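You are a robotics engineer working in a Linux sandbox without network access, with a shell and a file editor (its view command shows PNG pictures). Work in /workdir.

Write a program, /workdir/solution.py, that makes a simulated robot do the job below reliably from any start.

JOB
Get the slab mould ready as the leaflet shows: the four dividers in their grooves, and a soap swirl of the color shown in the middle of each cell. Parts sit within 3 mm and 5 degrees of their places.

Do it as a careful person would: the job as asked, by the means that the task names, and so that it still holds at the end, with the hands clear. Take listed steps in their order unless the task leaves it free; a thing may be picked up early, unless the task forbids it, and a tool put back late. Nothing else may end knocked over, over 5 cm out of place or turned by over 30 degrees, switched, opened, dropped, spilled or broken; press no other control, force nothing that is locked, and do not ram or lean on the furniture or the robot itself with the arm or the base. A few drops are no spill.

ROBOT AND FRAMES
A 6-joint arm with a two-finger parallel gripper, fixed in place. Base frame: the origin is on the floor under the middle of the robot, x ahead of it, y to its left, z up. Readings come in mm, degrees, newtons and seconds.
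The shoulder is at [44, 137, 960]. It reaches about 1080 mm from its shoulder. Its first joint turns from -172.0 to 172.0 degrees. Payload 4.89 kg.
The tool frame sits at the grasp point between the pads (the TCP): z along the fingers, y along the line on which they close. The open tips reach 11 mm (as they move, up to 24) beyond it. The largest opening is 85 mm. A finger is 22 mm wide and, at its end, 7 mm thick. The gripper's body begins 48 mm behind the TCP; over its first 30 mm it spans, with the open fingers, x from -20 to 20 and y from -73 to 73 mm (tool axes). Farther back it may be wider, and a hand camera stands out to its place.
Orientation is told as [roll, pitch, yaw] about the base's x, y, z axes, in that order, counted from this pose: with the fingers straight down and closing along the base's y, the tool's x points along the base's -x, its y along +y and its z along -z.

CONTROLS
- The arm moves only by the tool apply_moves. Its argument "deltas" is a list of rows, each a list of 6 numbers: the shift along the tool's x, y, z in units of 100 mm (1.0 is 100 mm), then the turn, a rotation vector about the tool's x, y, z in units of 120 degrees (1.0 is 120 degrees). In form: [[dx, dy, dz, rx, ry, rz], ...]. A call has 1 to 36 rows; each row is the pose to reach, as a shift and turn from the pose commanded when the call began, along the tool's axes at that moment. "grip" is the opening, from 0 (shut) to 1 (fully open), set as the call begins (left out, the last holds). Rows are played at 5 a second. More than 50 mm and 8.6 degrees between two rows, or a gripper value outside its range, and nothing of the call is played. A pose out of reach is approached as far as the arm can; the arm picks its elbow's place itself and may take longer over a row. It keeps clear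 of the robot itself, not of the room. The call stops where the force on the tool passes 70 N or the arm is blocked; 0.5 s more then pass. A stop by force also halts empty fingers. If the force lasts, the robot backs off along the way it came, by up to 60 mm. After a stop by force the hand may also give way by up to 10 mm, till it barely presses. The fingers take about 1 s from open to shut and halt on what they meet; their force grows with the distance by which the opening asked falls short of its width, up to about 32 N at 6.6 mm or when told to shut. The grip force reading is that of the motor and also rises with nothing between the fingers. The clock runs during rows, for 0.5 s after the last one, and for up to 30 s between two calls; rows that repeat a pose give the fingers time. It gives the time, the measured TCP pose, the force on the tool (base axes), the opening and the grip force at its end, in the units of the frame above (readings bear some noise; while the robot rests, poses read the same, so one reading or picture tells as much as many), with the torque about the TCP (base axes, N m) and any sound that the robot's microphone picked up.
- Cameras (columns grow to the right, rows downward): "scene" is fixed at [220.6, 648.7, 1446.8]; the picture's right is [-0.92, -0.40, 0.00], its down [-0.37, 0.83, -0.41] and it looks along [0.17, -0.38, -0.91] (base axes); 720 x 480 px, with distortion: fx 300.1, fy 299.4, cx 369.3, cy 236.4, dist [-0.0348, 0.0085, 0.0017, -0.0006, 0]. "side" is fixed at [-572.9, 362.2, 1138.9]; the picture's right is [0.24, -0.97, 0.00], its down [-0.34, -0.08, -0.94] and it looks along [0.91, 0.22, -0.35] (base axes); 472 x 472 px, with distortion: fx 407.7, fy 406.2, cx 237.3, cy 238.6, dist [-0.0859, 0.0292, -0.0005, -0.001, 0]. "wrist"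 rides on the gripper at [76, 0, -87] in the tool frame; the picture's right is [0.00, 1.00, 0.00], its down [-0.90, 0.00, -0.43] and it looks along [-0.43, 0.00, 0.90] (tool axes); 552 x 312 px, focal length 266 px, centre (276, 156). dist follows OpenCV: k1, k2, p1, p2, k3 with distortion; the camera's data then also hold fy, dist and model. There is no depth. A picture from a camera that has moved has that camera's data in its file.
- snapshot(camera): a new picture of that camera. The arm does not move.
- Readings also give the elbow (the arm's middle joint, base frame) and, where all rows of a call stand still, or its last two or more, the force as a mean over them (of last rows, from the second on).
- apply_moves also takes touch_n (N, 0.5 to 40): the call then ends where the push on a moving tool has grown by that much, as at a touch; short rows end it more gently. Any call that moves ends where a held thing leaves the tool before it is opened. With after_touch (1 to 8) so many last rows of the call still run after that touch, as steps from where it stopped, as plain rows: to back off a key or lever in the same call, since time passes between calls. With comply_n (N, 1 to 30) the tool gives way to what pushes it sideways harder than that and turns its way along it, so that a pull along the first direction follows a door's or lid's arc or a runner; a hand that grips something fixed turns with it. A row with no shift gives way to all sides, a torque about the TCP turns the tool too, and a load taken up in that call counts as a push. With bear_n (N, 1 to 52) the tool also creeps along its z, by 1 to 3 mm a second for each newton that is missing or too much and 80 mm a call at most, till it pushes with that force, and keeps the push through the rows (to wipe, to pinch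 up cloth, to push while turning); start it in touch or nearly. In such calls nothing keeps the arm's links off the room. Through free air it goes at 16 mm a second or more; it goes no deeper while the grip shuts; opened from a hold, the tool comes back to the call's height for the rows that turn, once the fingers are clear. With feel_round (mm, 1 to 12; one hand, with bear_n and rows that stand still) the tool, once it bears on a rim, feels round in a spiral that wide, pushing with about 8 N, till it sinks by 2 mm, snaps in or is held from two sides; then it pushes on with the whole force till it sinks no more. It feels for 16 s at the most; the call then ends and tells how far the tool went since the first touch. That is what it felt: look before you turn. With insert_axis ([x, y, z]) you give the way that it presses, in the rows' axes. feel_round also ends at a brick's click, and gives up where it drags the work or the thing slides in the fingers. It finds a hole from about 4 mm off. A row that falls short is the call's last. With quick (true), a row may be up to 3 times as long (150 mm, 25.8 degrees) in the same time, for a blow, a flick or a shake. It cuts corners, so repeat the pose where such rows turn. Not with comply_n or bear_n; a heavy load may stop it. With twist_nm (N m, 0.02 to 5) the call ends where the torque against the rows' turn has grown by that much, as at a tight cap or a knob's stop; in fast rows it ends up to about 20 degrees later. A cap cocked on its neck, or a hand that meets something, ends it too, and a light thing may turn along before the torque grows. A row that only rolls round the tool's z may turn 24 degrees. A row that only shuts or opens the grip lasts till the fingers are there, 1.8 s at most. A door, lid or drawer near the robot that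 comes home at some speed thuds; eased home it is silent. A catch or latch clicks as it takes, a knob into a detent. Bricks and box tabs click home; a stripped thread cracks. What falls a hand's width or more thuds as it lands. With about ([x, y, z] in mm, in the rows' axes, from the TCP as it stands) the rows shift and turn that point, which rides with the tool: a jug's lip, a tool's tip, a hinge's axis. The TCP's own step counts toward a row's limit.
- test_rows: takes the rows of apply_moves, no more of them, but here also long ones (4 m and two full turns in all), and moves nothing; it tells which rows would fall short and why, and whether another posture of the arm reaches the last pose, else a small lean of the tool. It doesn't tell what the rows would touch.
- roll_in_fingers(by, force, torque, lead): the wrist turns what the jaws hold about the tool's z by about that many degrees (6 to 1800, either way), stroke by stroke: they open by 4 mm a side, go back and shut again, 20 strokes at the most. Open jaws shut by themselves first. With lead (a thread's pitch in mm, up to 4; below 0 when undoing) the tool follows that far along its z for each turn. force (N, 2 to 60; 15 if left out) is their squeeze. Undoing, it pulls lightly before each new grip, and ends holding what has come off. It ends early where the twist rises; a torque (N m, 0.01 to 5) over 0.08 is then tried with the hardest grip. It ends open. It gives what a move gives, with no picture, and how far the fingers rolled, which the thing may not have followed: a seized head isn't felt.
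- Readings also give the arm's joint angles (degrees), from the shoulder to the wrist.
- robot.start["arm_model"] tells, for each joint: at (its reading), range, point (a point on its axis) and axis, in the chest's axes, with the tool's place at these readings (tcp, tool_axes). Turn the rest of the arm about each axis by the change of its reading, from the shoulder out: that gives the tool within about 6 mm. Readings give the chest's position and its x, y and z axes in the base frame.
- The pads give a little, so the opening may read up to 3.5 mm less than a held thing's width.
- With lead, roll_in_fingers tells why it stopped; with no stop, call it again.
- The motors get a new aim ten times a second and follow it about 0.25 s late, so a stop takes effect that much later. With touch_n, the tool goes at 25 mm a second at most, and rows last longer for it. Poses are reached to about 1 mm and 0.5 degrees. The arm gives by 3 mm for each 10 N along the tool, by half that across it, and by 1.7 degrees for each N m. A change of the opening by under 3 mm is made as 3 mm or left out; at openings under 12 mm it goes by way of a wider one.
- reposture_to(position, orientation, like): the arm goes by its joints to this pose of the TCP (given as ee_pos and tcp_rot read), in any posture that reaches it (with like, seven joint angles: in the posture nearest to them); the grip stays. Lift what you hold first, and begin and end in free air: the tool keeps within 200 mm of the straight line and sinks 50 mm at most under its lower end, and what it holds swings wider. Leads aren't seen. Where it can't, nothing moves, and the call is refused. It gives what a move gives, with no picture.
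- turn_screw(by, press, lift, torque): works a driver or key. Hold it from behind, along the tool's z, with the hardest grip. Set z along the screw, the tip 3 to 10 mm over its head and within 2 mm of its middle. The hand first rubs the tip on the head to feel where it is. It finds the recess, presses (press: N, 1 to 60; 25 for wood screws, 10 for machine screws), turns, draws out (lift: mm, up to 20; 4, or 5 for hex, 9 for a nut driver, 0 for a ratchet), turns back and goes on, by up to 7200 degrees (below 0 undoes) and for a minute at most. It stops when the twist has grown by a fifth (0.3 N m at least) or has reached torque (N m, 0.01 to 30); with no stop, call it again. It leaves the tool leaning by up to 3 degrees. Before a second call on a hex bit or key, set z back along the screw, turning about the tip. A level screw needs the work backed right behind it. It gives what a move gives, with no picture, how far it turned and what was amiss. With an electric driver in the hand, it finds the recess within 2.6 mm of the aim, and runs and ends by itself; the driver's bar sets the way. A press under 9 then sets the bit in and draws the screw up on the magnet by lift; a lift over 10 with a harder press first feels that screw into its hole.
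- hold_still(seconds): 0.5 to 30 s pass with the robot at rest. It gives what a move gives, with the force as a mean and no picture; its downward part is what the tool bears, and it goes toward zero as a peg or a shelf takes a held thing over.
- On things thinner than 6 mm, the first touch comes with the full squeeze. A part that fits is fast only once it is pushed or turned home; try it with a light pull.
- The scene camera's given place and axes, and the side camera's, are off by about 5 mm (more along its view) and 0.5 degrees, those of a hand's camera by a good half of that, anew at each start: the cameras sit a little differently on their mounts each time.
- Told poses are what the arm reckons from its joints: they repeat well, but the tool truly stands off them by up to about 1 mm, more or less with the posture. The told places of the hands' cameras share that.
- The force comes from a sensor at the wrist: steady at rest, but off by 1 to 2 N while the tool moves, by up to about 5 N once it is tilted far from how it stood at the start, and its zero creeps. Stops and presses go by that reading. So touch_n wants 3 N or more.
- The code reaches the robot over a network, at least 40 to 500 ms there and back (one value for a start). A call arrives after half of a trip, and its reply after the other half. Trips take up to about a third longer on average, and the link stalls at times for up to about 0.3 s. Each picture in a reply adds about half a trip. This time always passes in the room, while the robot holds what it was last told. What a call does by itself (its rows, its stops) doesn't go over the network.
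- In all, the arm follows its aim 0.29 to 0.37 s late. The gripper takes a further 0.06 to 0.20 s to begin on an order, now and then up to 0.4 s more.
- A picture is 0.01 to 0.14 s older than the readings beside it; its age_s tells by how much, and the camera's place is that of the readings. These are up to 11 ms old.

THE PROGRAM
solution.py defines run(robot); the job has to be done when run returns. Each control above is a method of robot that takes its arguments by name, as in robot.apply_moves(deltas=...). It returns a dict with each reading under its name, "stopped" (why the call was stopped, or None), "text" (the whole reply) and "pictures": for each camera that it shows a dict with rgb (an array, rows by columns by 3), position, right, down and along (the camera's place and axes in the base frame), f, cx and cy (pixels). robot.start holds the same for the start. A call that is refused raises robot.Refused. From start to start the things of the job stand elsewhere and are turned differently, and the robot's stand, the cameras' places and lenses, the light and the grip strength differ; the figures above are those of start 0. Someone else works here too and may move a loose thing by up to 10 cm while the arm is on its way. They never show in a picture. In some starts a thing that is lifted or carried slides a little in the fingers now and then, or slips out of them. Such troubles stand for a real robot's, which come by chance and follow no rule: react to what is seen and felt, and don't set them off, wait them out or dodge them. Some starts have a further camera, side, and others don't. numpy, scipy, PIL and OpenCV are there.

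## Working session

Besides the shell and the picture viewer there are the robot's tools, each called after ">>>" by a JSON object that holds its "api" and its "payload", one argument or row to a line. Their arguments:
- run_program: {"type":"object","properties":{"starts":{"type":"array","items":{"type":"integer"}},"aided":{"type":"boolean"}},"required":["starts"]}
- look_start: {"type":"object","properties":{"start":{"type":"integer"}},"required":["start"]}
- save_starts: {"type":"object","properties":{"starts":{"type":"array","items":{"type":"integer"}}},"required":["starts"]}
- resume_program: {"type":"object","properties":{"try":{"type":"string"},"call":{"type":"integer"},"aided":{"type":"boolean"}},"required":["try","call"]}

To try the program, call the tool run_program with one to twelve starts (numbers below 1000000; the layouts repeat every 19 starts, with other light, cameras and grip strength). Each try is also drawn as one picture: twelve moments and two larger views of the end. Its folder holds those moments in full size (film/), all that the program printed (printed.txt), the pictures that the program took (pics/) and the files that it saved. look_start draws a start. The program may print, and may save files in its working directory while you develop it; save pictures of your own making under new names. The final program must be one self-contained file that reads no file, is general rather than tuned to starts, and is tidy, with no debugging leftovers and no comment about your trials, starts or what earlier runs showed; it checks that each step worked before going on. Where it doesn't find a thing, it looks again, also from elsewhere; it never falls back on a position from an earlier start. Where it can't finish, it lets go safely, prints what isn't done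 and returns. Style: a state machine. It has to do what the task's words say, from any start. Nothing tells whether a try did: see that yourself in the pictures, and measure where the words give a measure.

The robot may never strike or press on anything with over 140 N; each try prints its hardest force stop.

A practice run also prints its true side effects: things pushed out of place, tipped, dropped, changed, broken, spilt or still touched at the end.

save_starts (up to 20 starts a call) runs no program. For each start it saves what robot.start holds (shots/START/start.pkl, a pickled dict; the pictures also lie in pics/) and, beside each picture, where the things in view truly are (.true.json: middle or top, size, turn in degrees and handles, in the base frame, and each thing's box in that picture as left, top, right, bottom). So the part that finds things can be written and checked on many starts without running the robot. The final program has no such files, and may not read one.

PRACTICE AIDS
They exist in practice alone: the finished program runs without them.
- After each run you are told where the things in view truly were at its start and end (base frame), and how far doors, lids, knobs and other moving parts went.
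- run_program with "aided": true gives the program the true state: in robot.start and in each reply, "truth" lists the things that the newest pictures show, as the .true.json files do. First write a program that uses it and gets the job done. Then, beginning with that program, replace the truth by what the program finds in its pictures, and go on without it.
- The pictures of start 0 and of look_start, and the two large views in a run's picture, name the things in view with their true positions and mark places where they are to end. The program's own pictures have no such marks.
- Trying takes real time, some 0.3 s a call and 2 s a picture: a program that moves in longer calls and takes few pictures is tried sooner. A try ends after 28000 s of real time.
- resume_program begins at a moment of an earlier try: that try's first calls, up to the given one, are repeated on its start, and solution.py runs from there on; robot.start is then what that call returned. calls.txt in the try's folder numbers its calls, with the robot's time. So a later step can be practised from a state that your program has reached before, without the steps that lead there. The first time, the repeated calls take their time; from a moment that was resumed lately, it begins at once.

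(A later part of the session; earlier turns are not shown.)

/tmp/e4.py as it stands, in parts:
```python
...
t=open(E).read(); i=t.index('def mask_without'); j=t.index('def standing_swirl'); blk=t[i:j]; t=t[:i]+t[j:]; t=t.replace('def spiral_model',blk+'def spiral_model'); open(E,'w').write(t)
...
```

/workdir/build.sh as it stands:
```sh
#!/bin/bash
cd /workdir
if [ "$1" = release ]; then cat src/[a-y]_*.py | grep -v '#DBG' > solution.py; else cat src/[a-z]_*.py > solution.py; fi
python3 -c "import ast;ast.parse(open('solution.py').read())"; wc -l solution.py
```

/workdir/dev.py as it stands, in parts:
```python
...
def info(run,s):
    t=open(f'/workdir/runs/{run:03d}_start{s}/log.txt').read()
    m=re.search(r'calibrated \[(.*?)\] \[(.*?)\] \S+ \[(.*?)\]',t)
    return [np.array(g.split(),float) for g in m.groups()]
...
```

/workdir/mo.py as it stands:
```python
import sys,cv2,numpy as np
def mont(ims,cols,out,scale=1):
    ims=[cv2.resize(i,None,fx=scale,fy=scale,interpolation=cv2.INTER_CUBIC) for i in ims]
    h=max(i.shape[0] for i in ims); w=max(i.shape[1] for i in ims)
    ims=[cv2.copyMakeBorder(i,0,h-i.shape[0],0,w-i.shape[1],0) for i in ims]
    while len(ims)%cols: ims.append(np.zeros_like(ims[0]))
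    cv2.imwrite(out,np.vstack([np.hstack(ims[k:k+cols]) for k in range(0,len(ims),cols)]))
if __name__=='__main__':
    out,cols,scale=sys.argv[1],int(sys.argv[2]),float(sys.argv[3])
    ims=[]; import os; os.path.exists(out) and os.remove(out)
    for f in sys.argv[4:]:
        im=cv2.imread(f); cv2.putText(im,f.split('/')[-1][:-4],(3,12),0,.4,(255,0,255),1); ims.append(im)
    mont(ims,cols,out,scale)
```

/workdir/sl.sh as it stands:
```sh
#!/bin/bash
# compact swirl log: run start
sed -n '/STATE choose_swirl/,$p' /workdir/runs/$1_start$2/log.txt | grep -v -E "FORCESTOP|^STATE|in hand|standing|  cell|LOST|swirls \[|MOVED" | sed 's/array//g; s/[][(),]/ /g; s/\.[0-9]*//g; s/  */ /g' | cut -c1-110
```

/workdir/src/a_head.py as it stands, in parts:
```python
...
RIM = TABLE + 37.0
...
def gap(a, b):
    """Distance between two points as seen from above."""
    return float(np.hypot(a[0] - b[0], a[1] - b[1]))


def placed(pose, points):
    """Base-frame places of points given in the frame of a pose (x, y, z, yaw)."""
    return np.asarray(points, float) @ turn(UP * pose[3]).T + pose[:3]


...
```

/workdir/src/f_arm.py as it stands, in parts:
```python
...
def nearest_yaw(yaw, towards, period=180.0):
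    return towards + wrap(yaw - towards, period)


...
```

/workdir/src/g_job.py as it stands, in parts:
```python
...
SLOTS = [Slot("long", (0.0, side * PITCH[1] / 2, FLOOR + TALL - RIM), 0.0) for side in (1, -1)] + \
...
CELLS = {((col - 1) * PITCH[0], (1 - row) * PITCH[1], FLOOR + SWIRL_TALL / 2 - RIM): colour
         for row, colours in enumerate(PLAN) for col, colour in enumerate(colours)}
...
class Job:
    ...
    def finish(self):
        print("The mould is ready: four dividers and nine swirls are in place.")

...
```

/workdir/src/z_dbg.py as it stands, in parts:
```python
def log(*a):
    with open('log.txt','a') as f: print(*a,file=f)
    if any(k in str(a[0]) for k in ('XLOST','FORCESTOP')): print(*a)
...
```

>>> {"api": "run_program", "payload": {
  "starts": [11,16,5],
  "aided": true
}}

```text
start 11: the program ran to its end; ended at 920 s after 380 calls; force stops 0; side effects: none; picture: runs/031_start11/film.png
truly, at the start (base frame, mm): slab mould middle [296.0, 682.0, 758.0], turned -83.0 degrees; long divider middle [9.0, 680.0, 766.0], turned 75.0 degrees; short divider middle [-88.0, 706.0, 766.0], turned 75.0 degrees; long divider middle [57.0, 668.0, 766.0], turned 75.0 degrees; short divider middle [-39.0, 693.0, 766.0], turned 75.0 degrees; red soap swirl middle [480.0, 572.0, 757.0], turned -99.0 degrees; yellow soap swirl middle [466.0, 638.0, 757.0], turned 121.0 degrees; green soap swirl middle [501.0, 721.0, 757.0], turned -5.0 degrees; yellow soap swirl middle [559.0, 628.0, 757.0], turned 42.0 degrees; green soap swirl middle [573.0, 709.0, 757.0], turned 89.0 degrees; red soap swirl middle [545.0, 555.0, 757.0], turned 136.0 degrees; green soap swirl middle [634.0, 699.0, 757.0], turned -177.0 degrees;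 red soap swirl middle [612.0, 545.0, 757.0], turned -130.0 degrees; yellow soap swirl middle [628.0, 623.0, 757.0], turned -83.0 degrees; swirl board middle [558.0, 632.0, 743.0], turned -9.0 degrees
truly, at the end (base frame, mm): slab mould middle [296.0, 682.0, 758.0], turned -83.0 degrees; long divider middle [265.0, 678.0, 771.0], turned 97.0 degrees; short divider middle [300.0, 646.0, 771.0], turned 7.0 degrees; long divider middle [325.0, 686.0, 771.0], turned 97.0 degrees; short divider middle [291.0, 719.0, 771.0], turned 7.0 degrees; red soap swirl middle [236.0, 675.0, 762.0], turned 177.0 degrees; yellow soap swirl middle [245.0, 601.0, 762.0], turned 79.0 degrees; green soap swirl middle [227.0, 748.0, 762.0], turned -48.0 degrees; yellow soap swirl middle [287.0, 755.0, 762.0], turned -47.0 degrees; green soap swirl middle [295.0, 682.0, 762.0], turned 50.0 degrees; red soap swirl middle [304.0, 608.0, 762.0], turned 131.0 degrees; green soap swirl middle [634.0, 699.0, 757.0], turned -177.0 degrees; red soap swirl middle [612.0, 545.0, 757.0], turned -130.0 degrees; yellow soap swirl middle [628.0, 623.0, 757.0], turned -83.0 degrees; swirl board middle [558.0, 632.0, 743.0], turned -9.0 degrees
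  FORCESTOP stopped in row 4: the held thing left the tool; the commande 100.2 [91.3, 645.1, 854.9] [-0.2, 0.3, -0.1] {}
  FORCESTOP stopped in row 7: the held thing left the tool; the commande 124.1 [226.7, 640.4, 860.5] [-0.2, -0.3, -0.2] {}
XLOST done
Not finished, as over. Still to be put in: 0 dividers, and swirls ['red', 'yellow', 'green'].

start 16: the program ran to its end; ended at 1474 s after 593 calls; force stops 0; side effects: none; picture: runs/031_start16/film.png
truly, at the start (base frame, mm): slab mould middle [341.0, 594.0, 758.0], turned 6.0 degrees; long divider middle [20.0, 533.0, 766.0], turned 101.0 degrees; short divider middle [-79.0, 514.0, 766.0], turned 101.0 degrees; long divider middle [69.0, 543.0, 766.0], turned 101.0 degrees; short divider middle [-29.0, 524.0, 766.0], turned 101.0 degrees; red soap swirl middle [544.0, 455.0, 757.0], turned -101.0 degrees; yellow soap swirl middle [553.0, 521.0, 757.0], turned -54.0 degrees; green soap swirl middle [570.0, 602.0, 757.0], turned -7.0 degrees; yellow soap swirl middle [625.0, 508.0, 757.0], turned 40.0 degrees; green soap swirl middle [641.0, 588.0, 757.0], turned 87.0 degrees; red soap swirl middle [609.0, 435.0, 757.0], turned 134.0 degrees; green soap swirl middle [702.0, 576.0, 757.0], turned -179.0 degrees; red soap swirl middle [675.0, 423.0, 757.0], turned -132.0 degrees; yellow soap swirl middle [693.0, 500.0, 757.0], turned -85.0 degrees
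truly, at the end (base frame, mm): slab mould middle [340.0, 592.0, 758.0], turned 6.0 degrees; long divider middle [344.0, 562.0, 771.0], turned 6.0 degrees; short divider middle [304.0, 588.0, 771.0], turned 96.0 degrees; long divider middle [338.0, 621.0, 771.0], turned 6.0 degrees; short divider middle [377.0, 596.0, 771.0], turned 96.0 degrees; red soap swirl middle [346.0, 532.0, 762.0], turned -12.0 degrees; yellow soap swirl middle [420.0, 539.0, 762.0], turned -10.0 degrees; green soap swirl middle [273.0, 524.0, 762.0], turned 52.0 degrees; yellow soap swirl middle [335.0, 651.0, 762.0], turned -111.0 degrees; green soap swirl middle [340.0, 592.0, 762.0], turned -179.0 degrees; red soap swirl middle [260.0, 644.0, 762.0], turned -157.0 degrees; green soap swirl middle [702.0, 576.0, 757.0], turned -179.0 degrees; red soap swirl middle [675.0, 423.0, 757.0], turned -132.0 degrees; yellow soap swirl middle [693.0, 500.0, 757.0], turned -85.0 degrees; swirl board middle [624.0, 511.0, 743.0], turned -11.0 degrees; slab mould leaflet middle [440.0, 874.0, 873.0], turned 9.0 degrees
XLOST done
Not finished, as over. Still to be put in: 0 dividers, and swirls ['green', 'yellow', 'red'].

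start 5: the program ran to its end; ended at 1621 s after 577 calls; force stops 0; side effects: none; picture: runs/031_start5/film.png
truly, at the start (base frame, mm): slab mould middle [615.0, 338.0, 758.0], turned -129.0 degrees; long divider middle [416.0, 517.0, 766.0], turned 37.0 degrees; short divider middle [357.0, 597.0, 766.0], turned 37.0 degrees; long divider middle [446.0, 476.0, 766.0], turned 37.0 degrees; short divider middle [387.0, 557.0, 766.0], turned 37.0 degrees; red soap swirl middle [761.0, 118.0, 757.0], turned -170.0 degrees; yellow soap swirl middle [791.0, 165.0, 757.0], turned -79.0 degrees; green soap swirl middle [818.0, 242.0, 757.0], turned 16.0 degrees; yellow soap swirl middle [850.0, 122.0, 757.0], turned 15.0 degrees; green soap swirl middle [899.0, 188.0, 757.0], turned 62.0 degrees; red soap swirl middle [816.0, 69.0, 757.0], turned -130.0 degrees; green soap swirl middle [980.0, 100.0, 755.0], turned 101.0 degrees; red soap swirl middle [918.0, 21.0, 755.0], turned 137.0 degrees; yellow soap swirl middle [909.0, 86.0, 757.0], turned -110.0 degrees; divider board middle [402.0, 537.0, 749.0], turned -53.0 degrees
truly, at the end (base frame, mm): slab mould middle [615.0, 338.0, 758.0], turned -129.0 degrees; long divider middle [591.0, 357.0, 771.0], turned 51.0 degrees; short divider middle [592.0, 309.0, 771.0], turned -39.0 degrees; long divider middle [638.0, 319.0, 771.0], turned 51.0 degrees; short divider middle [638.0, 367.0, 771.0], turned -39.0 degrees; red soap swirl middle [567.0, 281.0, 762.0], turned -30.0 degrees; yellow soap swirl middle [660.0, 301.0, 762.0], turned 52.0 degrees; green soap swirl middle [615.0, 433.0, 762.0], turned -35.0 degrees; yellow soap swirl middle [662.0, 395.0, 762.0], turned -56.0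 degrees; green soap swirl middle [616.0, 338.0, 762.0], turned 4.0 degrees; red soap swirl middle [568.0, 376.0, 762.0], turned -170.0 degrees; green soap swirl middle [980.0, 99.0, 754.0], turned 100.0 degrees; red soap swirl middle [919.0, 20.0, 755.0], turned 137.0 degrees; yellow soap swirl middle [909.0, 87.0, 757.0], turned -110.0 degrees; swirl board middle [851.0, 126.0, 743.0], turned -36.0 degrees; slab mould leaflet middle [957.0, 452.0, 873.0], turned -40.0 degrees
XLOST done
Not finished, as over. Still to be put in: 0 dividers, and swirls ['red', 'green', 'yellow'].
```

```bash
cd /workdir; ./sl.sh 031 16 | grep -B2 -A3 -E "tw -?[1-9]" | head -30; cat >> src/z_dbg.py <<'EOF'

def verdict(self):
    T=self.truth; m=[t for t in T if t['name']=='slab mould']
    if not m: return
    pose=np.r_[m[0]['centre'][:2],RIM,nearest_yaw(m[0]['yaw'],self.mould[3])]
    d=[min((gap(t['centre'],placed(pose,s.place)),abs(t['centre'][2]-771),t['tilt']) for t in T if t['name']==s.kind+' divider') for s in SLOTS]
    c=[min((gap(t['centre'],placed(pose,k)),abs(t['centre'][2]-762),t['tilt']) for t in T if t['name'].startswith(v)) for k,v in CELLS.items()]
    log('XLOST VERDICT dividers',np.max(d,0).round(1),'swirls',np.max(c,0).round(1))
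EOF
sed -i 's/^        print("The mould is ready: four/        verdict(self)  #DBG\n&/' src/g_job.py; ./build.sh
```

```text
2087 solution.py
```

>>> {"api": "run_program", "payload": {
  "starts": [25,26,27,28,29,30,31,32,33,34,35,36],
  "aided": true
}}

```text
start 25: the program ran to its end; ended at 652 s after 322 calls; force stops 0; side effects: none; picture: runs/032_start25/film.png
truly, at the start (base frame, mm): slab mould middle [262.0, 585.0, 758.0], turned 175.0 degrees; long divider middle [1.0, 533.0, 766.0], turned 99.0 degrees; short divider middle [-98.0, 518.0, 766.0], turned 99.0 degrees; long divider middle [51.0, 541.0, 766.0], turned 99.0 degrees; short divider middle [-48.0, 526.0, 766.0], turned 99.0 degrees; red soap swirl middle [459.0, 481.0, 757.0], turned -6.0 degrees; yellow soap swirl middle [491.0, 528.0, 757.0], turned -57.0 degrees; green soap swirl middle [464.0, 613.0, 755.0], turned -18.0 degrees; yellow soap swirl middle [562.0, 511.0, 757.0], turned 37.0 degrees; green soap swirl middle [582.0, 590.0, 757.0], turned 84.0 degrees; red soap swirl middle [530.0, 437.0, 757.0], turned -24.0 degrees; green soap swirl middle [679.0, 551.0, 757.0], turned 17.0 degrees; red soap swirl middle [662.0, 435.0, 755.0], turned 39.0 degrees; yellow soap swirl middle [629.0, 500.0, 757.0], turned -88.0 degrees
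truly, at the end (base frame, mm): slab mould middle [262.0, 585.0, 758.0], turned 175.0 degrees; long divider middle [260.0, 555.0, 771.0], turned -5.0 degrees; short divider middle [226.0, 589.0, 771.0], turned 85.0 degrees; long divider middle [265.0, 615.0, 771.0], turned -5.0 degrees; short divider middle [299.0, 582.0, 771.0], turned 85.0 degrees; red soap swirl middle [193.0, 651.0, 762.0], turned 46.0 degrees; yellow soap swirl middle [188.0, 591.0, 762.0], turned -15.0 degrees; green soap swirl middle [183.0, 531.0, 762.0], turned 79.0 degrees; yellow soap swirl middle [267.0, 644.0, 762.0], turned 94.0 degrees; green soap swirl middle [261.0, 584.0, 762.0], turned 140.0 degrees; red soap swirl middle [257.0, 525.0, 762.0], turned 30.0 degrees; green soap swirl middle [341.0, 638.0, 762.0], turned 69.0 degrees; red soap swirl middle [335.0, 578.0, 762.0], turned 136.0 degrees; yellow soap swirl middle [331.0, 518.0, 762.0], turned -41.0 degrees; divider board middle [-24.0, 530.0, 749.0], turned 9.0 degrees; swirl board middle [561.0, 515.0, 743.0], turned -14.0 degrees
XLOST VERDICT dividers [1.2 0.  0. ] swirls [1.4 0.  0. ]
The mould is ready: four dividers and nine swirls are in place.

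start 26: the program ran to its end; ended at 636 s after 300 calls; force stops 0; side effects: none; picture: runs/032_start26/film.png
truly, at the start (base frame, mm): slab mould middle [655.0, 322.0, 758.0], turned -150.0 degrees; long divider middle [427.0, 528.0, 766.0], turned 63.0 degrees; short divider middle [337.0, 572.0, 766.0], turned 63.0 degrees; long divider middle [471.0, 505.0, 766.0], turned 63.0 degrees; short divider middle [382.0, 550.0, 766.0], turned 63.0 degrees; red soap swirl middle [723.0, 97.0, 757.0], turned -142.0 degrees; yellow soap swirl middle [774.0, 140.0, 757.0], turned -95.0 degrees; green soap swirl middle [820.0, 203.0, 757.0], turned -53.0 degrees; yellow soap swirl middle [819.0, 82.0, 757.0], turned -1.0 degrees; green soap swirl middle [884.0, 132.0, 757.0], turned 46.0 degrees; red soap swirl middle [758.0, 39.0, 757.0], turned 93.0 degrees; green soap swirl middle [922.0, 82.0, 757.0], turned 140.0 degrees; red soap swirl middle [800.0, -14.0, 757.0], turned -173.0 degrees; yellow soap swirl middle [865.0, 31.0, 757.0], turned -126.0 degrees; divider board middle [404.0, 539.0, 749.0], turned -27.0 degrees
truly, at the end (base frame, mm): slab mould middle [655.0, 322.0, 758.0], turned -150.0 degrees; long divider middle [640.0, 349.0, 771.0], turned 30.0 degrees; short divider middle [623.0, 305.0, 771.0], turned -60.0 degrees; long divider middle [670.0, 296.0, 771.0], turned 30.0 degrees; short divider middle [687.0, 341.0, 771.0], turned -60.0 degrees; red soap swirl middle [624.0, 375.0, 762.0], turned 161.0 degrees; yellow soap swirl middle [561.0, 338.0, 762.0], turned 166.0 degrees; green soap swirl middle [689.0, 412.0, 762.0], turned -115.0 degrees; yellow soap swirl middle [718.0, 358.0, 762.0], turned -55.0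 degrees; green soap swirl middle [654.0, 323.0, 762.0], turned -12.0 degrees; red soap swirl middle [591.0, 286.0, 762.0], turned 37.0 degrees; green soap swirl middle [620.0, 234.0, 762.0], turned 71.0 degrees; red soap swirl middle [748.0, 308.0, 762.0], turned 132.0 degrees; yellow soap swirl middle [684.0, 271.0, 762.0], turned 129.0 degrees; slab mould leaflet middle [869.0, 576.0, 873.0], turned -60.0 degrees; swirl board middle [821.0, 86.0, 743.0], turned -52.0 degrees
  FORCESTOP stopped in row 5: the held thing left the tool; the commande 42.7 [455.6, 473.7, 815.2] [-0.1, 0.0, -1.0] {'touch_n': 12.0}
  FORCESTOP stopped in row 6: the held thing left the tool; the commande 483.1 [798.4, 143.3, 832.1] [-0.3, 0.1, -0.4] {}
  FORCESTOP stopped in row 11: the held thing left the tool; the command 593.2 [701.3, 245.1, 831.7] [-0.3, 0.0, -0.7] {}
XLOST VERDICT dividers [1.5 0.  0. ] swirls [1.5 0.  0. ]
The mould is ready: four dividers and nine swirls are in place.

start 27: the program ran to its end; ended at 604 s after 285 calls; force stops 0; side effects: none; picture: runs/032_start27/film.png
truly, at the start (base frame, mm): slab mould middle [341.0, 633.0, 758.0], turned -179.0 degrees; long divider middle [42.0, 580.0, 766.0], turned 81.0 degrees; short divider middle [-57.0, 596.0, 766.0], turned 81.0 degrees; long divider middle [92.0, 572.0, 766.0], turned 81.0 degrees; short divider middle [-7.0, 588.0, 766.0], turned 81.0 degrees; red soap swirl middle [582.0, 489.0, 757.0], turned -86.0 degrees; yellow soap swirl middle [574.0, 556.0, 757.0], turned -39.0 degrees; green soap swirl middle [532.0, 632.0, 757.0], turned 77.0 degrees; yellow soap swirl middle [647.0, 561.0, 757.0], turned 55.0 degrees; green soap swirl middle [642.0, 643.0, 757.0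], turned 102.0 degrees; red soap swirl middle [650.0, 487.0, 757.0], turned 149.0 degrees; green soap swirl middle [704.0, 647.0, 757.0], turned -164.0 degrees; red soap swirl middle [717.0, 492.0, 757.0], turned -117.0 degrees; yellow soap swirl middle [715.0, 571.0, 757.0], turned -70.0 degrees; swirl board middle [645.0, 565.0, 743.0], turned 4.0 degrees
truly, at the end (base frame, mm): slab mould middle [341.0, 634.0, 758.0], turned -179.0 degrees; long divider middle [342.0, 604.0, 771.0], turned 1.0 degrees; short divider middle [304.0, 633.0, 771.0], turned 90.0 degrees; long divider middle [341.0, 663.0, 771.0], turned 1.0 degrees; short divider middle [378.0, 634.0, 771.0], turned 91.0 degrees; red soap swirl middle [266.0, 692.0, 762.0], turned -28.0 degrees; yellow soap swirl middle [267.0, 631.0, 762.0], turned 15.0 degrees; green soap swirl middle [268.0, 572.0, 762.0], turned 122.0 degrees; yellow soap swirl middle [341.0, 693.0, 762.0], turned 116.0 degrees; green soap swirl middle [342.0, 633.0, 762.0], turned 156.0 degrees; red soap swirl middle [342.0, 572.0, 762.0], turned -148.0 degrees; green soap swirl middle [415.0, 694.0, 762.0], turned -113.0 degrees; red soap swirl middle [416.0, 634.0, 762.0], turned -84.0 degrees; yellow soap swirl middle [416.0, 573.0, 762.0], turned 2.0 degrees; slab mould leaflet middle [324.0, 946.0, 873.0], turned 17.0 degrees; swirl board middle [645.0, 565.0, 743.0], turned 4.0 degrees
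XLOST VERDICT dividers [1.1 0.  0. ] swirls [2.3 0.  0. ]
The mould is ready: four dividers and nine swirls are in place.

start 28: the program ran to its end; ended at 739 s after 309 calls; force stops 0; side effects: none; picture: runs/032_start28/film.png
truly, at the start (base frame, mm): slab mould middle [304.0, 583.0, 758.0], turned 3.0 degrees; long divider middle [33.0, 520.0, 766.0], turned 98.0 degrees; short divider middle [-66.0, 506.0, 766.0], turned 98.0 degrees; long divider middle [82.0, 527.0, 766.0], turned 98.0 degrees; short divider middle [-17.0, 513.0, 766.0], turned 98.0 degrees; red soap swirl middle [590.0, 454.0, 757.0], turned -75.0 degrees; yellow soap swirl middle [570.0, 518.0, 757.0], turned -28.0 degrees; green soap swirl middle [549.0, 598.0, 757.0], turned 19.0 degrees; yellow soap swirl middle [640.0, 538.0, 757.0], turned 66.0 degrees; green soap swirl middle [619.0, 617.0, 757.0], turned 113.0 degrees; red soap swirl middle [657.0, 465.0, 757.0], turned 160.0 degrees; green soap swirl middle [700.0, 633.0, 757.0], turned 84.0 degrees; red soap swirl middle [737.0, 495.0, 757.0], turned -160.0 degrees; yellow soap swirl middle [705.0, 561.0, 757.0], turned -59.0 degrees; divider board middle [8.0, 517.0, 749.0], turned 8.0 degrees
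truly, at the end (base frame, mm): slab mould middle [304.0, 583.0, 758.0], turned 3.0 degrees; long divider middle [305.0, 552.0, 771.0], turned 3.0 degrees; short divider middle [267.0, 581.0, 771.0], turned 93.0 degrees; long divider middle [303.0, 612.0, 771.0], turned 3.0 degrees; short divider middle [341.0, 584.0, 771.0], turned 93.0 degrees; red soap swirl middle [227.0, 639.0, 762.0], turned -14.0 degrees; yellow soap swirl middle [231.0, 578.0, 762.0], turned 30.0 degrees; green soap swirl middle [233.0, 518.0, 762.0], turned 71.0 degrees; yellow soap swirl middle [301.0, 642.0, 762.0], turned 125.0 degrees; green soap swirl middle [304.0, 583.0, 762.0], turned 168.0 degrees; red soap swirl middle [307.0, 523.0, 762.0], turned -132.0 degrees; green soap swirl middle [375.0, 645.0, 762.0], turned 141.0 degrees; red soap swirl middle [378.0, 585.0, 762.0], turned -95.0 degrees; yellow soap swirl middle [380.0, 526.0, 762.0], turned 0.0 degrees; divider board middle [8.0, 517.0, 749.0], turned 8.0 degrees; slab mould leaflet middle [463.0, 877.0, 873.0], turned -4.0 degrees
  FORCESTOP stopped in row 5: the held thing left the tool; the commande 190.8 [69.5, 520.9, 855.6] [0.1, 0.3, -0.2] {}
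XLOST VERDICT dividers [1.2 0.  0. ] swirls [1.9 0.  0. ]
The mould is ready: four dividers and nine swirls are in place.

start 29: the program ran to its end; ended at 638 s after 276 calls; force stops 0; side effects: none; picture: runs/032_start29/film.png
truly, at the start (base frame, mm): slab mould middle [505.0, 270.0, 758.0], turned -38.0 degrees; long divider middle [273.0, 446.0, 766.0], turned 45.0 degrees; short divider middle [202.0, 517.0, 766.0], turned 45.0 degrees; long divider middle [308.0, 411.0, 766.0], turned 45.0 degrees; short divider middle [237.0, 481.0, 766.0], turned 45.0 degrees; red soap swirl middle [572.0, 36.0, 757.0], turned 114.0 degrees; yellow soap swirl middle [619.0, 70.0, 757.0], turned -87.0 degrees; green soap swirl middle [677.0, 129.0, 757.0], turned -40.0 degrees; yellow soap swirl middle [672.0, 20.0, 757.0], turned 7.0 degrees; green soap swirl middle [729.0, 79.0, 757.0], turned 54.0 degrees; red soap swirl middle [619.0, -32.0, 757.0], turned 101.0 degrees; green soap swirl middle [774.0, 35.0, 757.0], turned 148.0 degrees; red soap swirl middle [668.0, -78.0, 757.0], turned -165.0 degrees; yellow soap swirl middle [725.0, -23.0, 757.0], turned -118.0 degrees; swirl board middle [673.0, 24.0, 743.0], turned -44.0 degrees; slab mould leaflet middle [774.0, 473.0, 873.0], turned -59.0 degrees
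truly, at the end (base frame, mm): slab mould middle [505.0, 270.0, 758.0], turned -38.0 degrees; long divider middle [486.0, 246.0, 771.0], turned -38.0 degrees; short divider middle [476.0, 293.0, 771.0], turned 51.0 degrees; long divider middle [524.0, 293.0, 771.0], turned -38.0 degrees; short divider middle [534.0, 247.0, 771.0], turned 52.0 degrees; red soap swirl middle [484.0, 362.0, 762.0], turned 170.0 degrees; yellow soap swirl middle [446.0, 315.0, 762.0], turned -31.0 degrees; green soap swirl middle [409.0, 269.0, 762.0], turned 7.0 degrees; yellow soap swirl middle [541.0, 316.0, 762.0], turned 65.0 degrees; green soap swirl middle [504.0, 269.0, 762.0], turned 115.0 degrees; red soap swirl middle [466.0, 222.0, 762.0], turned 167.0 degrees; green soap swirl middle [599.0, 270.0, 762.0], turned -156.0 degrees; red soap swirl middle [562.0, 223.0, 762.0], turned -99.0 degrees; yellow soap swirl middle [524.0, 176.0, 762.0], turned -57.0 degrees; swirl board middle [673.0, 24.0, 743.0], turned -44.0 degrees; slab mould leaflet middle [774.0, 473.0, 873.0], turned -59.0 degrees
XLOST VERDICT dividers [0.8 0.  0. ] swirls [2.6 0.  0. ]
The mould is ready: four dividers and nine swirls are in place.

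start 30: the program ran to its end; ended at 860 s after 367 calls; force stops 0; side effects: none; picture: runs/032_start30/film.png
truly, at the start (base frame, mm): slab mould middle [296.0, 682.0, 758.0], turned -83.0 degrees; long divider middle [9.0, 680.0, 766.0], turned 75.0 degrees; short divider middle [-88.0, 706.0, 766.0], turned 75.0 degrees; long divider middle [57.0, 668.0, 766.0], turned 75.0 degrees; short divider middle [-39.0, 693.0, 766.0], turned 75.0 degrees; red soap swirl middle [480.0, 572.0, 757.0], turned -99.0 degrees; yellow soap swirl middle [466.0, 638.0, 757.0], turned 121.0 degrees; green soap swirl middle [501.0, 721.0, 757.0], turned -5.0 degrees; yellow soap swirl middle [559.0, 628.0, 757.0], turned 42.0 degrees; green soap swirl middle [573.0, 709.0, 757.0], turned 89.0 degrees; red soap swirl middle [545.0, 555.0, 757.0], turned 136.0 degrees; green soap swirl middle [634.0, 699.0, 757.0], turned -177.0 degrees; red soap swirl middle [612.0, 545.0, 757.0], turned -130.0 degrees; yellow soap swirl middle [628.0, 623.0, 757.0], turned -83.0 degrees; swirl board middle [558.0, 632.0, 743.0], turned -9.0 degrees
truly, at the end (base frame, mm): slab mould middle [296.0, 682.0, 758.0], turned -83.0 degrees; long divider middle [266.0, 678.0, 771.0], turned 97.0 degrees; short divider middle [301.0, 645.0, 771.0], turned 7.0 degrees; long divider middle [326.0, 685.0, 771.0], turned 97.0 degrees; short divider middle [292.0, 719.0, 771.0], turned 7.0 degrees; red soap swirl middle [236.0, 674.0, 762.0], turned -135.0 degrees; yellow soap swirl middle [244.0, 601.0, 762.0], turned 84.0 degrees; green soap swirl middle [227.0, 747.0, 762.0], turned -50.0 degrees; yellow soap swirl middle [286.0, 755.0, 762.0], turned -36.0 degrees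; green soap swirl middle [296.0, 681.0, 762.0], turned 46.0 degrees; red soap swirl middle [346.0, 762.0, 762.0], turned 99.0 degrees; green soap swirl middle [364.0, 616.0, 762.0], turned 149.0 degrees; red soap swirl middle [305.0, 609.0, 762.0], turned -156.0 degrees; yellow soap swirl middle [355.0, 689.0, 762.0], turned -120.0 degrees; swirl board middle [558.0, 632.0, 743.0], turned -9.0 degrees; slab mould leaflet middle [342.0, 1001.0, 873.0], turned 3.0 degrees
XLOST VERDICT dividers [0.7 0.  0. ] swirls [1.5 0.  0. ]
The mould is ready: four dividers and nine swirls are in place.

start 31: the program ran to its end; ended at 550 s after 270 calls; force stops 0; side effects: none; picture: runs/032_start31/film.png
truly, at the start (base frame, mm): slab mould middle [300.0, 596.0, 758.0], turned 3.0 degrees; long divider middle [-31.0, 585.0, 766.0], turned 77.0 degrees; short divider middle [-128.0, 609.0, 766.0], turned 77.0 degrees; long divider middle [18.0, 574.0, 766.0], turned 77.0 degrees; short divider middle [-79.0, 597.0, 766.0], turned 77.0 degrees; red soap swirl middle [471.0, 444.0, 755.0], turned 173.0 degrees; yellow soap swirl middle [526.0, 504.0, 757.0], turned -51.0 degrees; green soap swirl middle [538.0, 586.0, 757.0], turned -4.0 degrees; yellow soap swirl middle [598.0, 494.0, 757.0], turned 43.0 degrees; green soap swirl middle [610.0, 575.0, 757.0], turned 90.0 degrees; red soap swirl middle [585.0, 421.0, 757.0], turned 137.0 degrees; green soap swirl middle [671.0, 566.0, 757.0], turned -176.0 degrees; red soap swirl middle [652.0, 412.0, 757.0], turned -129.0 degrees; yellow soap swirl middle [666.0, 490.0, 757.0], turned -82.0 degrees
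truly, at the end (base frame, mm): slab mould middle [300.0, 596.0, 758.0], turned 3.0 degrees; long divider middle [302.0, 567.0, 771.0], turned 3.0 degrees; short divider middle [263.0, 595.0, 771.0], turned 93.0 degrees; long divider middle [299.0, 627.0, 771.0], turned 3.0 degrees; short divider middle [337.0, 598.0, 771.0], turned 93.0 degrees; red soap swirl middle [224.0, 652.0, 762.0], turned -82.0 degrees; yellow soap swirl middle [227.0, 591.0, 762.0], turned 6.0 degrees; green soap swirl middle [229.0, 533.0, 762.0], turned 48.0 degrees; yellow soap swirl middle [298.0, 655.0, 762.0], turned 106.0 degrees; green soap swirl middle [301.0, 596.0, 762.0], turned 141.0 degrees; red soap swirl middle [303.0, 536.0, 762.0], turned -158.0 degrees; green soap swirl middle [371.0, 659.0, 762.0], turned -114.0 degrees; red soap swirl middle [374.0, 599.0, 762.0], turned -61.0 degrees; yellow soap swirl middle [377.0, 540.0, 762.0], turned -17.0 degrees; swirl board middle [596.0, 498.0, 743.0], turned -8.0 degrees; slab mould leaflet middle [270.0, 945.0, 873.0], turned -18.0 degrees
XLOST VERDICT dividers [1.2 0.  0. ] swirls [1.5 0.  0. ]
The mould is ready: four dividers and nine swirls are in place.

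start 32: the program ran to its end; ended at 631 s after 267 calls; force stops 0; side effects: none; picture: runs/032_start32/film.png
truly, at the start (base frame, mm): slab mould middle [313.0, 543.0, 758.0], turned 78.0 degrees; long divider middle [24.0, 457.0, 766.0], turned 73.0 degrees; short divider middle [-72.0, 485.0, 766.0], turned 73.0 degrees; long divider middle [72.0, 443.0, 766.0], turned 73.0 degrees; short divider middle [-24.0, 471.0, 766.0], turned 73.0 degrees; red soap swirl middle [603.0, 372.0, 757.0], turned -86.0 degrees; yellow soap swirl middle [551.0, 434.0, 756.0], turned -85.0 degrees; green soap swirl middle [591.0, 521.0, 757.0], turned 8.0 degrees; yellow soap swirl middle [668.0, 444.0, 757.0], turned 55.0 degrees; green soap swirl middle [663.0, 525.0, 757.0], turned 102.0 degrees; red soap swirl middle [671.0, 369.0, 757.0], turned 149.0 degrees; green soap swirl middle [726.0, 529.0, 757.0], turned -164.0 degrees; red soap swirl middle [738.0, 375.0, 757.0], turned -117.0 degrees; yellow soap swirl middle [736.0, 454.0, 757.0], turned -70.0 degrees; swirl board middle [666.0, 447.0, 743.0], turned 4.0 degrees; divider board middle [0.0, 464.0, 749.0], turned -17.0 degrees
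truly, at the end (base frame, mm): slab mould middle [313.0, 543.0, 758.0], turned 78.0 degrees; long divider middle [284.0, 549.0, 771.0], turned 78.0 degrees; short divider middle [306.0, 507.0, 771.0], turned -12.0 degrees; long divider middle [343.0, 537.0, 771.0], turned 78.0 degrees; short divider middle [321.0, 579.0, 771.0], turned -12.0 degrees; red soap swirl middle [254.0, 555.0, 762.0], turned -118.0 degrees; yellow soap swirl middle [239.0, 483.0, 762.0], turned -100.0 degrees; green soap swirl middle [270.0, 627.0, 762.0], turned -36.0 degrees; yellow soap swirl middle [328.0, 615.0, 762.0], turned 18.0 degrees; green soap swirl middle [313.0, 543.0, 762.0], turned 61.0 degrees; red soap swirl middle [298.0, 471.0, 762.0], turned 117.0 degrees; green soap swirl middle [356.0, 458.0, 762.0], turned 151.0 degrees; red soap swirl middle [386.0, 603.0, 762.0], turned -146.0 degrees; yellow soap swirl middle [371.0, 531.0, 762.0], turned -106.0 degrees; divider board middle [0.0, 464.0, 749.0], turned -17.0 degrees; slab mould leaflet middle [440.0, 924.0, 873.0], turned 7.0 degrees
XLOST VERDICT dividers [0.7 0.  0. ] swirls [1.1 0.  0. ]
The mould is ready: four dividers and nine swirls are in place.

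start 33: the program ran to its end; ended at 548 s after 279 calls; force stops 0; side effects: none; picture: runs/032_start33/film.png
truly, at the start (base frame, mm): slab mould middle [618.0, 354.0, 758.0], turned -94.0 degrees; long divider middle [419.0, 565.0, 766.0], turned 54.0 degrees; short divider middle [338.0, 623.0, 766.0], turned 54.0 degrees; long divider middle [460.0, 535.0, 766.0], turned 54.0 degrees; short divider middle [379.0, 594.0, 766.0], turned 54.0 degrees; red soap swirl middle [687.0, 118.0, 757.0], turned -135.0 degrees; yellow soap swirl middle [732.0, 168.0, 757.0], turned -88.0 degrees; green soap swirl middle [791.0, 225.0, 757.0], turned -41.0 degrees; yellow soap swirl middle [784.0, 116.0, 757.0], turned 6.0 degrees; green soap swirl middle [842.0, 174.0, 757.0], turned 53.0 degrees; red soap swirl middle [729.0, 65.0, 757.0], turned 100.0 degrees; green soap swirl middle [907.0, 97.0, 757.0], turned -81.0 degrees; red soap swirl middle [777.0, 19.0, 757.0], turned -166.0 degrees; yellow soap swirl middle [836.0, 72.0, 757.0], turned -119.0 degrees; swirl board middle [785.0, 120.0, 743.0], turned -45.0 degrees
truly, at the end (base frame, mm): slab mould middle [618.0, 354.0, 758.0], turned -94.0 degrees; long divider middle [588.0, 356.0, 771.0], turned 86.0 degrees; short divider middle [615.0, 317.0, 771.0], turned -4.0 degrees; long divider middle [648.0, 352.0, 771.0], turned 86.0 degrees; short divider middle [620.0, 390.0, 771.0], turned -4.0 degrees; red soap swirl middle [557.0, 358.0, 762.0], turned -136.0 degrees; yellow soap swirl middle [622.0, 427.0, 762.0], turned -94.0 degrees; green soap swirl middle [564.0, 432.0, 762.0], turned -51.0 degrees; yellow soap swirl middle [552.0, 284.0, 762.0], turned 6.0 degrees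; green soap swirl middle [617.0, 353.0, 762.0], turned 46.0 degrees; red soap swirl middle [681.0, 423.0, 762.0], turned 103.0 degrees; green soap swirl middle [672.0, 276.0, 762.0], turned -85.0 degrees; red soap swirl middle [613.0, 279.0, 762.0], turned -164.0 degrees; yellow soap swirl middle [676.0, 348.0, 762.0], turned -120.0 degrees; slab mould leaflet middle [868.0, 534.0, 873.0], turned -48.0 degrees; swirl board middle [785.0, 120.0, 743.0], turned -45.0 degrees
XLOST VERDICT dividers [1.1 0.  0. ] swirls [2.6 0.  0. ]
The mould is ready: four dividers and nine swirls are in place.

start 34: the program ran to its end; ended at 560 s after 278 calls; force stops 0; side effects: none; picture: runs/032_start34/film.png
truly, at the start (base frame, mm): slab mould middle [515.0, 275.0, 758.0], turned -34.0 degrees; long divider middle [304.0, 448.0, 766.0], turned 46.0 degrees; short divider middle [232.0, 517.0, 766.0], turned 46.0 degrees; long divider middle [340.0, 414.0, 766.0], turned 46.0 degrees; short divider middle [268.0, 482.0, 766.0], turned 46.0 degrees; red soap swirl middle [585.0, -5.0, 757.0], turned -143.0 degrees; yellow soap swirl middle [637.0, 37.0, 757.0], turned -96.0 degrees; green soap swirl middle [704.0, 85.0, 757.0], turned -49.0 degrees; yellow soap swirl middle [680.0, -21.0, 757.0], turned -2.0 degrees; green soap swirl middle [747.0, 27.0, 757.0], turned 45.0 degrees; red soap swirl middle [619.0, -64.0, 757.0], turned 92.0 degrees; green soap swirl middle [783.0, -24.0, 757.0], turned 139.0 degrees; red soap swirl middle [684.0, -129.0, 757.0], turned 122.0 degrees; yellow soap swirl middle [725.0, -73.0, 757.0], turned -127.0 degrees; swirl board middle [682.0, -18.0, 743.0], turned -53.0 degrees
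truly, at the end (base frame, mm): slab mould middle [515.0, 275.0, 758.0], turned -34.0 degrees; long divider middle [498.0, 251.0, 771.0], turned -34.0 degrees; short divider middle [484.0, 296.0, 771.0], turned 56.0 degrees; long divider middle [532.0, 300.0, 771.0], turned -34.0 degrees; short divider middle [546.0, 255.0, 771.0], turned 56.0 degrees; red soap swirl middle [487.0, 366.0, 762.0], turned -70.0 degrees; yellow soap swirl middle [453.0, 316.0, 762.0], turned -33.0 degrees; green soap swirl middle [420.0, 267.0, 762.0], turned 10.0 degrees; yellow soap swirl middle [548.0, 324.0, 762.0], turned 68.0 degrees; green soap swirl middle [514.0, 275.0, 762.0], turned 113.0 degrees; red soap swirl middle [481.0, 225.0, 762.0], turned 168.0 degrees; green soap swirl middle [610.0, 283.0, 762.0], turned -156.0 degrees; red soap swirl middle [575.0, 234.0, 762.0], turned -163.0 degrees; yellow soap swirl middle [541.0, 183.0, 762.0], turned -55.0 degrees; slab mould leaflet middle [816.0, 398.0, 873.0], turned -46.0 degrees; divider board middle [286.0, 465.0, 749.0], turned -44.0 degrees
XLOST VERDICT dividers [0.9 0.  0. ] swirls [2. 0. 0.]
The mould is ready: four dividers and nine swirls are in place.

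start 35: the program ran to its end; ended at 676 s after 279 calls; force stops 0; side effects: none; picture: runs/032_start35/film.png
truly, at the start (base frame, mm): slab mould middle [342.0, 593.0, 758.0], turned 6.0 degrees; long divider middle [20.0, 533.0, 766.0], turned 101.0 degrees; short divider middle [-78.0, 514.0, 766.0], turned 101.0 degrees; long divider middle [69.0, 543.0, 766.0], turned 101.0 degrees; short divider middle [-29.0, 524.0, 766.0], turned 101.0 degrees; red soap swirl middle [544.0, 454.0, 757.0], turned -101.0 degrees; yellow soap swirl middle [554.0, 521.0, 757.0], turned -54.0 degrees; green soap swirl middle [570.0, 602.0, 757.0], turned -7.0 degrees; yellow soap swirl middle [625.0, 507.0, 757.0], turned 40.0 degrees; green soap swirl middle [641.0, 588.0, 757.0], turned 87.0 degrees; red soap swirl middle [609.0, 435.0, 757.0], turned 134.0 degrees; green soap swirl middle [702.0, 575.0, 757.0], turned -179.0 degrees; red soap swirl middle [675.0, 423.0, 757.0], turned -132.0 degrees; yellow soap swirl middle [693.0, 500.0, 757.0], turned -85.0 degrees
truly, at the end (base frame, mm): slab mould middle [342.0, 593.0, 758.0], turned 6.0 degrees; long divider middle [345.0, 563.0, 771.0], turned 6.0 degrees; short divider middle [305.0, 590.0, 771.0], turned 96.0 degrees; long divider middle [338.0, 623.0, 771.0], turned 6.0 degrees; short divider middle [378.0, 597.0, 771.0], turned 96.0 degrees; red soap swirl middle [262.0, 644.0, 762.0], turned -39.0 degrees; yellow soap swirl middle [269.0, 584.0, 762.0], turned 7.0 degrees; green soap swirl middle [275.0, 525.0, 762.0], turned 46.0 degrees; yellow soap swirl middle [335.0, 651.0, 762.0], turned 100.0 degrees; green soap swirl middle [343.0, 593.0, 762.0], turned 150.0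 degrees; red soap swirl middle [349.0, 533.0, 762.0], turned -160.0 degrees; green soap swirl middle [409.0, 660.0, 762.0], turned -121.0 degrees; red soap swirl middle [415.0, 601.0, 762.0], turned -65.0 degrees; yellow soap swirl middle [422.0, 540.0, 762.0], turned -16.0 degrees; slab mould leaflet middle [440.0, 874.0, 873.0], turned 9.0 degrees; swirl board middle [624.0, 511.0, 743.0], turned -11.0 degrees
XLOST VERDICT dividers [0.9 0.  0. ] swirls [1.8 0.  0. ]
The mould is ready: four dividers and nine swirls are in place.

start 36: the program ran to its end; ended at 701 s after 294 calls; force stops 0; side effects: none; picture: runs/032_start36/film.png
truly, at the start (base frame, mm): slab mould middle [378.0, 590.0, 758.0], turned 21.0 degrees; long divider middle [67.0, 573.0, 766.0], turned 70.0 degrees; short divider middle [-27.0, 607.0, 766.0], turned 70.0 degrees; long divider middle [114.0, 556.0, 766.0], turned 70.0 degrees; short divider middle [20.0, 590.0, 766.0], turned 70.0 degrees; red soap swirl middle [593.0, 484.0, 757.0], turned -94.0 degrees; yellow soap swirl middle [595.0, 551.0, 757.0], turned -47.0 degrees; green soap swirl middle [603.0, 633.0, 757.0], turned 0.0 degrees; yellow soap swirl middle [668.0, 546.0, 757.0], turned 47.0 degrees; green soap swirl middle [675.0, 627.0, 757.0], turned 94.0 degrees; red soap swirl middle [660.0, 472.0, 757.0], turned 141.0 degrees; green soap swirl middle [785.0, 598.0, 756.0], turned 130.0 degrees; red soap swirl middle [727.0, 467.0, 757.0], turned -125.0 degrees; yellow soap swirl middle [737.0, 546.0, 757.0], turned -78.0 degrees
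truly, at the end (base frame, mm): slab mould middle [379.0, 590.0, 758.0], turned 21.0 degrees; long divider middle [390.0, 563.0, 771.0], turned 21.0 degrees; short divider middle [345.0, 577.0, 771.0], turned 111.0 degrees; long divider middle [368.0, 619.0, 771.0], turned 21.0 degrees; short divider middle [413.0, 604.0, 771.0], turned 111.0 degrees; red soap swirl middle [288.0, 619.0, 762.0], turned -14.0 degrees; yellow soap swirl middle [310.0, 563.0, 762.0], turned 24.0 degrees; green soap swirl middle [332.0, 507.0, 762.0], turned 66.0 degrees; yellow soap swirl middle [358.0, 645.0, 762.0], turned 132.0 degrees; green soap swirl middle [379.0, 589.0, 762.0], turned 169.0 degrees; red soap swirl middle [400.0, 534.0, 762.0], turned -136.0 degrees; green soap swirl middle [426.0, 672.0, 762.0], turned -115.0 degrees; red soap swirl middle [448.0, 616.0, 762.0], turned -38.0 degrees; yellow soap swirl middle [470.0, 560.0, 762.0], turned -3.0 degrees; swirl board middle [666.0, 550.0, 743.0], turned -4.0 degrees; slab mould leaflet middle [500.0, 933.0, 873.0], turned 0.0 degrees
XLOST VERDICT dividers [1. 0. 0.] swirls [1.1 0.  0. ]
The mould is ready: four dividers and nine swirls are in place.
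```

```bash
cd /workdir; cat > t_acc.py <<'EOF'
from dev import *
run=int(sys.argv[1])
for d in sorted(glob.glob(f'runs/{run:03d}_start*')):
    t=open(d+'/log.txt').read(); m=info(run,int(d.split('start')[1]))[1]
    a=np.array([np.array(g.split(),float) for g in re.findall(r'  cell \(.*?\) \w+ \[(.*?)\]',t)])
    b=np.array([np.array(g.split(','),float) for g in re.findall(r'standing \(array\(\[(.*?)\]',t)])
    print(d[-2:],m[[0,1,3]].round(),'inspect mean',a[:,:2].mean(0).round(1),'sd',a[:,:2].std(0).round(1),'max',np.hypot(*a[:,:2].T).max().round(1),'| held',b[:,:2].mean(0).round(1),np.hypot(*b[:,:2].T).max().round(1),len(a),len(b))
EOF
python3 t_acc.py 32
```

```text
25 [261. 585.  -5.] inspect mean [-0.3 -0.5] sd [0.4 0.3] max 1.1 | held [-0.3  0.4] 1.8 9 9
26 [ 654.  322. -150.] inspect mean [-0.4  0.4] sd [0.5 0.5] max 1.6 | held [0.2 0.3] 3.0 9 9
27 [342. 634.   1.] inspect mean [ 0.4 -0.6] sd [0.5 0.6] max 1.5 | held [ 0.8 -0.6] 1.8 9 9
28 [303. 582.   3.] inspect mean [ 0.  -0.6] sd [0.3 0.5] max 1.6 | held [-0.1  0.5] 3.4 9 9
29 [504. 270. -38.] inspect mean [-0.8 -0.2] sd [0.5 0.4] max 1.6 | held [-0.5  0.1] 1.2 9 9
30 [296. 681. -83.] inspect mean [-0.2 -0.5] sd [0.5 0.4] max 1.2 | held [ 0.1 -0.3] 0.8 9 9
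31 [301. 596.   3.] inspect mean [ 0.4 -0.5] sd [0.3 0.5] max 1.4 | held [ 0.2 -0.3] 1.5 9 9
32 [ 314.  543. -102.] inspect mean [-0.1 -0.3] sd [0.5 0.3] max 1.0 | held [-0.1 -0.4] 1.2 9 9
33 [618. 353. -94.] inspect mean [-0.5 -0.1] sd [0.6 0.4] max 1.3 | held [-0.3 -0.3] 1.2 9 9
34 [515. 275. -34.] inspect mean [-0.1 -0.3] sd [0.5 0.4] max 1.4 | held [ 0.2 -0.5] 1.2 9 9
35 [342. 593.   6.] inspect mean [ 0.6 -0.7] sd [0.3 0.6] max 1.7 | held [ 0.5 -0.2] 1.0 9 9
36 [378. 590.  21.] inspect mean [ 0.3 -0.6] sd [0.4 0.5] max 1.3 | held [ 0.2 -0.4] 0.9 9 9
```

```bash
cd /workdir; cat > st.sh <<'EOF'
#!/bin/bash
# abbreviated state sequence: run start
grep -E "^STATE|MOVED|LOST|failed" /workdir/runs/$1_start$2/log.txt | grep -v VERDICT | awk '{ if ($1=="STATE") {n=split($2,a,"_"); s=substr(a[1],1,4); if (n>1) s=s substr(toupper(a[n]),1,1); printf "%s ", s} else printf "<%s> ", $1 }' | sed 's/fetcD carrD lineD seatD insp/D/g; s/chooS fetcS takeS setS insp/S/g'; echo
EOF
chmod +x st.sh; for s in 25 26 27 28 29 30 31 32 33 34 35 36; do echo -n "$s: "; ./st.sh 032 $s; done
```

```text
25: surv caliC insp fetcD carrD regrD lineD seatD insp fetcD carrD regrD lineD seatD insp fetcD carrD regrD lineD seatD insp fetcD carrD regrD lineD seatD insp chooS seekS S chooS seekS S chooS seekS S chooS seekS S chooS fetcS takeS <grasp> fetcS <swirl> S S S S S chooS fini 
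26: surv caliC insp fetcD reco <LOST> D D D D chooS seekS S S S S S S chooS fetcS takeS setS loseS <LOST> insp S S chooS fetcS takeS setS loseS <LOST> insp S chooS fini 
27: surv caliC insp D D D D chooS seekS S S S S S S S S chooS fetcS S chooS fini 
28: surv caliC insp D D D fetcD carrD reco <LOST> seekD <MOULD> <MOULD> <MOULD> pickD regrD lineD seatD insp chooS seekS S S S S S S S S S chooS fini 
29: surv caliC insp D D D D chooS seekS S S S S S S S S S chooS fini 
30: surv caliC insp fetcD carrD regrD lineD seatD insp fetcD carrD regrD lineD carrD regrD lineD carrD regrD lineD carrD regrD lineD carrD regrD lineD seatD insp fetcD carrD regrD lineD carrD regrD lineD seatD insp fetcD carrD regrD lineD seatD insp chooS seekS S S S S S chooS fetcS <swirl> S S S S chooS fini 
31: surv caliC insp D D D D chooS seekS S S S S S S S S S chooS fini 
32: surv caliC insp D D D D chooS seekS S S S S S S S S S chooS fini 
33: surv caliC insp D D D D chooS seekS S chooS seekS S chooS seekS S chooS seekS S S chooS fetcS <swirl> chooS fetcS <swirl> chooS fetcS <swirl> chooS fetcS <swirl> S S S S chooS fini 
34: surv caliC insp D D D D chooS seekS S chooS seekS S chooS seekS S chooS seekS S S S S S S chooS fini 
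35: surv caliC insp D D D D chooS seekS S chooS seekS S S chooS fetcS takeS <grasp> fetcS <swirl> S S S S S S chooS fini 
36: surv caliC insp D D D D chooS seekS S chooS seekS S S S chooS fetcS <swirl> S S chooS fetcS takeS restS fetcS takeS setS insp S S chooS fini 
```

```bash
cd /workdir; sed -n '14,75p' runs/032_start30/log.txt | sed 's/array//g' | cut -c1-170; grep -E "failed|swirls \[" runs/032_start33/log.txt | cut -c1-220
```

```text
  error [-0.21  0.66] -0.3 [0. 0. 0.] -0.5 [-33.88   0.12   5.  ] [(([-34.9,  -0.1,  24.5]), 0)]
  error [-0.21  0.36] 0.2 [0. 0. 0.] 0.0 [-33.88   0.11   5.  ] [(([-34.9,   0.2,  24.5]), 0)]
STATE seat_divider 80.4
  seat depth -0.2 [0.6 0.3 0.1] 4.1
STATE inspect 95.4
STATE fetch_divider 99.2
  divider [ 12.4 689.  786.   75.1] [  8.93 679.6  786.    75.36]
  astride [  8.93 679.6  786.    75.36] [  8.73 679.55 786.    75.35]
STATE carry_divider 118.8
  carried [-33.94   0.     5.  ] None [(([-35.2,  -0.1,  24.4]), 0)]
STATE regrip_divider 121.6
  stood [ 0.  -0.  -0.1]
  astride [198.86 669.66 816.96  97.06] [198.31 670.1  816.96  97.18]
STATE line_up_divider 143.8
STATE carry_divider 147.8
  carried [-33.89   0.     4.84] None [(([-35.1,   0.3,  24.6]), 0)]
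STATE regrip_divider 150.1
  stood [-0.   0.1  0.4]
  astride [198.89 669.41 816.89  97.04] [198.33 669.84 816.89  97.17]
STATE line_up_divider 172.0
STATE carry_divider 176.0
  carried [-34.19   0.     4.95] None [(([-35.6,  -0.2,  25.1]), 0)]
STATE regrip_divider 178.3
  stood [0.  0.  0.2]
  astride [198.87 669.22 817.04  97.08] [198.44 669.47 817.04  97.12]
STATE line_up_divider 200.2
STATE carry_divider 204.2
  carried [-33.85   0.     4.9 ] None [(([-34.6,   0.2,  24.7]), 0)]
STATE regrip_divider 206.6
  stood [-0.  -0.   0.2]
  astride [199.02 669.42 816.88  97.06] [198.58 669.46 816.88  97.12]
STATE line_up_divider 228.5
STATE carry_divider 232.6
  carried [-33.48   0.     4.72] None [(([-34.1,   0.1,  25. ]), 0)]
STATE regrip_divider 238.1
  stood [-0.  -0.   0.2]
  astride [199.07 669.31 817.16  97.08] [199.17 669.52 817.16  97.02]
STATE line_up_divider 261.9
  error [ 0.26 -0.11] 0.02 [0. 0. 0.] 0.0 [-34.39   0.09   4.7 ] [(([-35.3,  -0. ,  25. ]), 0)]
STATE seat_divider 265.9
  seat depth 0.4 [0.2 0.1 0.1] 4.1
STATE inspect 281.1
STATE fetch_divider 284.9
  divider [-38.7 700.9 786.   75.4] [-39.37 692.33 786.    75.32]
  astride [-39.37 692.33 786.    75.32] [-39.65 692.1  786.    75.3 ]
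STATE carry_divider 304.9
  carried [-13.13   0.     5.2 ] None [(([-13.8,  -0.1,  25.2]), 0)]
STATE regrip_divider 308.2
  stood [-0.  -0.  -0.1]
  astride [281.01 799.   816.93   7.01] [281.69 799.22 816.93   7.2 ]
STATE line_up_divider 330.6
STATE carry_divider 334.9
  carried [-12.72   0.     4.47] None [(([-13.3,   0.1,  24.6]), 0)]
STATE regrip_divider 337.4
  stood [ 0. -0. -0.]
  astride [281.28 798.92 817.08   7.04] [281.99 799.67 817.08   7.36]
STATE line_up_divider 360.1
  error [-0.28  0.17] -0.07 [0. 0. 0.] 0.0 [-12.71  -0.01   4.92] [(([-13.9,   0.3,  25.2]), 0)]
STATE seat_divider 364.2
  seat depth 0.1 [0.  0.8 0.7] 4.1
STATE inspect 379.3
STATE fetch_divider 381.1
  swirls [('r', 729, 64), ('r', 686, 117), ('g', 842, 173), ('y', 731, 167), ('y', 784, 116), ('g', 908, 96), ('g', 791, 225), ('y', 835, 71)]
  swirls [('r', 686, 117), ('r', 729, 64), ('g', 842, 173), ('y', 732, 167), ('y', 784, 116), ('g', 908, 96), ('y', 835, 71)]
  swirls [('r', 686, 117), ('r', 729, 64), ('g', 842, 173), ('y', 784, 116), ('g', 908, 96), ('y', 836, 71)]
  swirls [('r', 729, 64), ('g', 842, 173), ('y', 783, 116), ('g', 907, 96), ('y', 835, 71)]
  swirl failed to show [761.9  237.09 757.  ]
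  swirl failed to show [784.9  260.09 757.  ]
  swirl failed to show [668.9  153.09 757.  ]
  swirl failed to show [817.9  234.09 757.  ]
XLOST VERDICT dividers [1.1 0.  0. ] swirls [2.6 0.  0. ]
```

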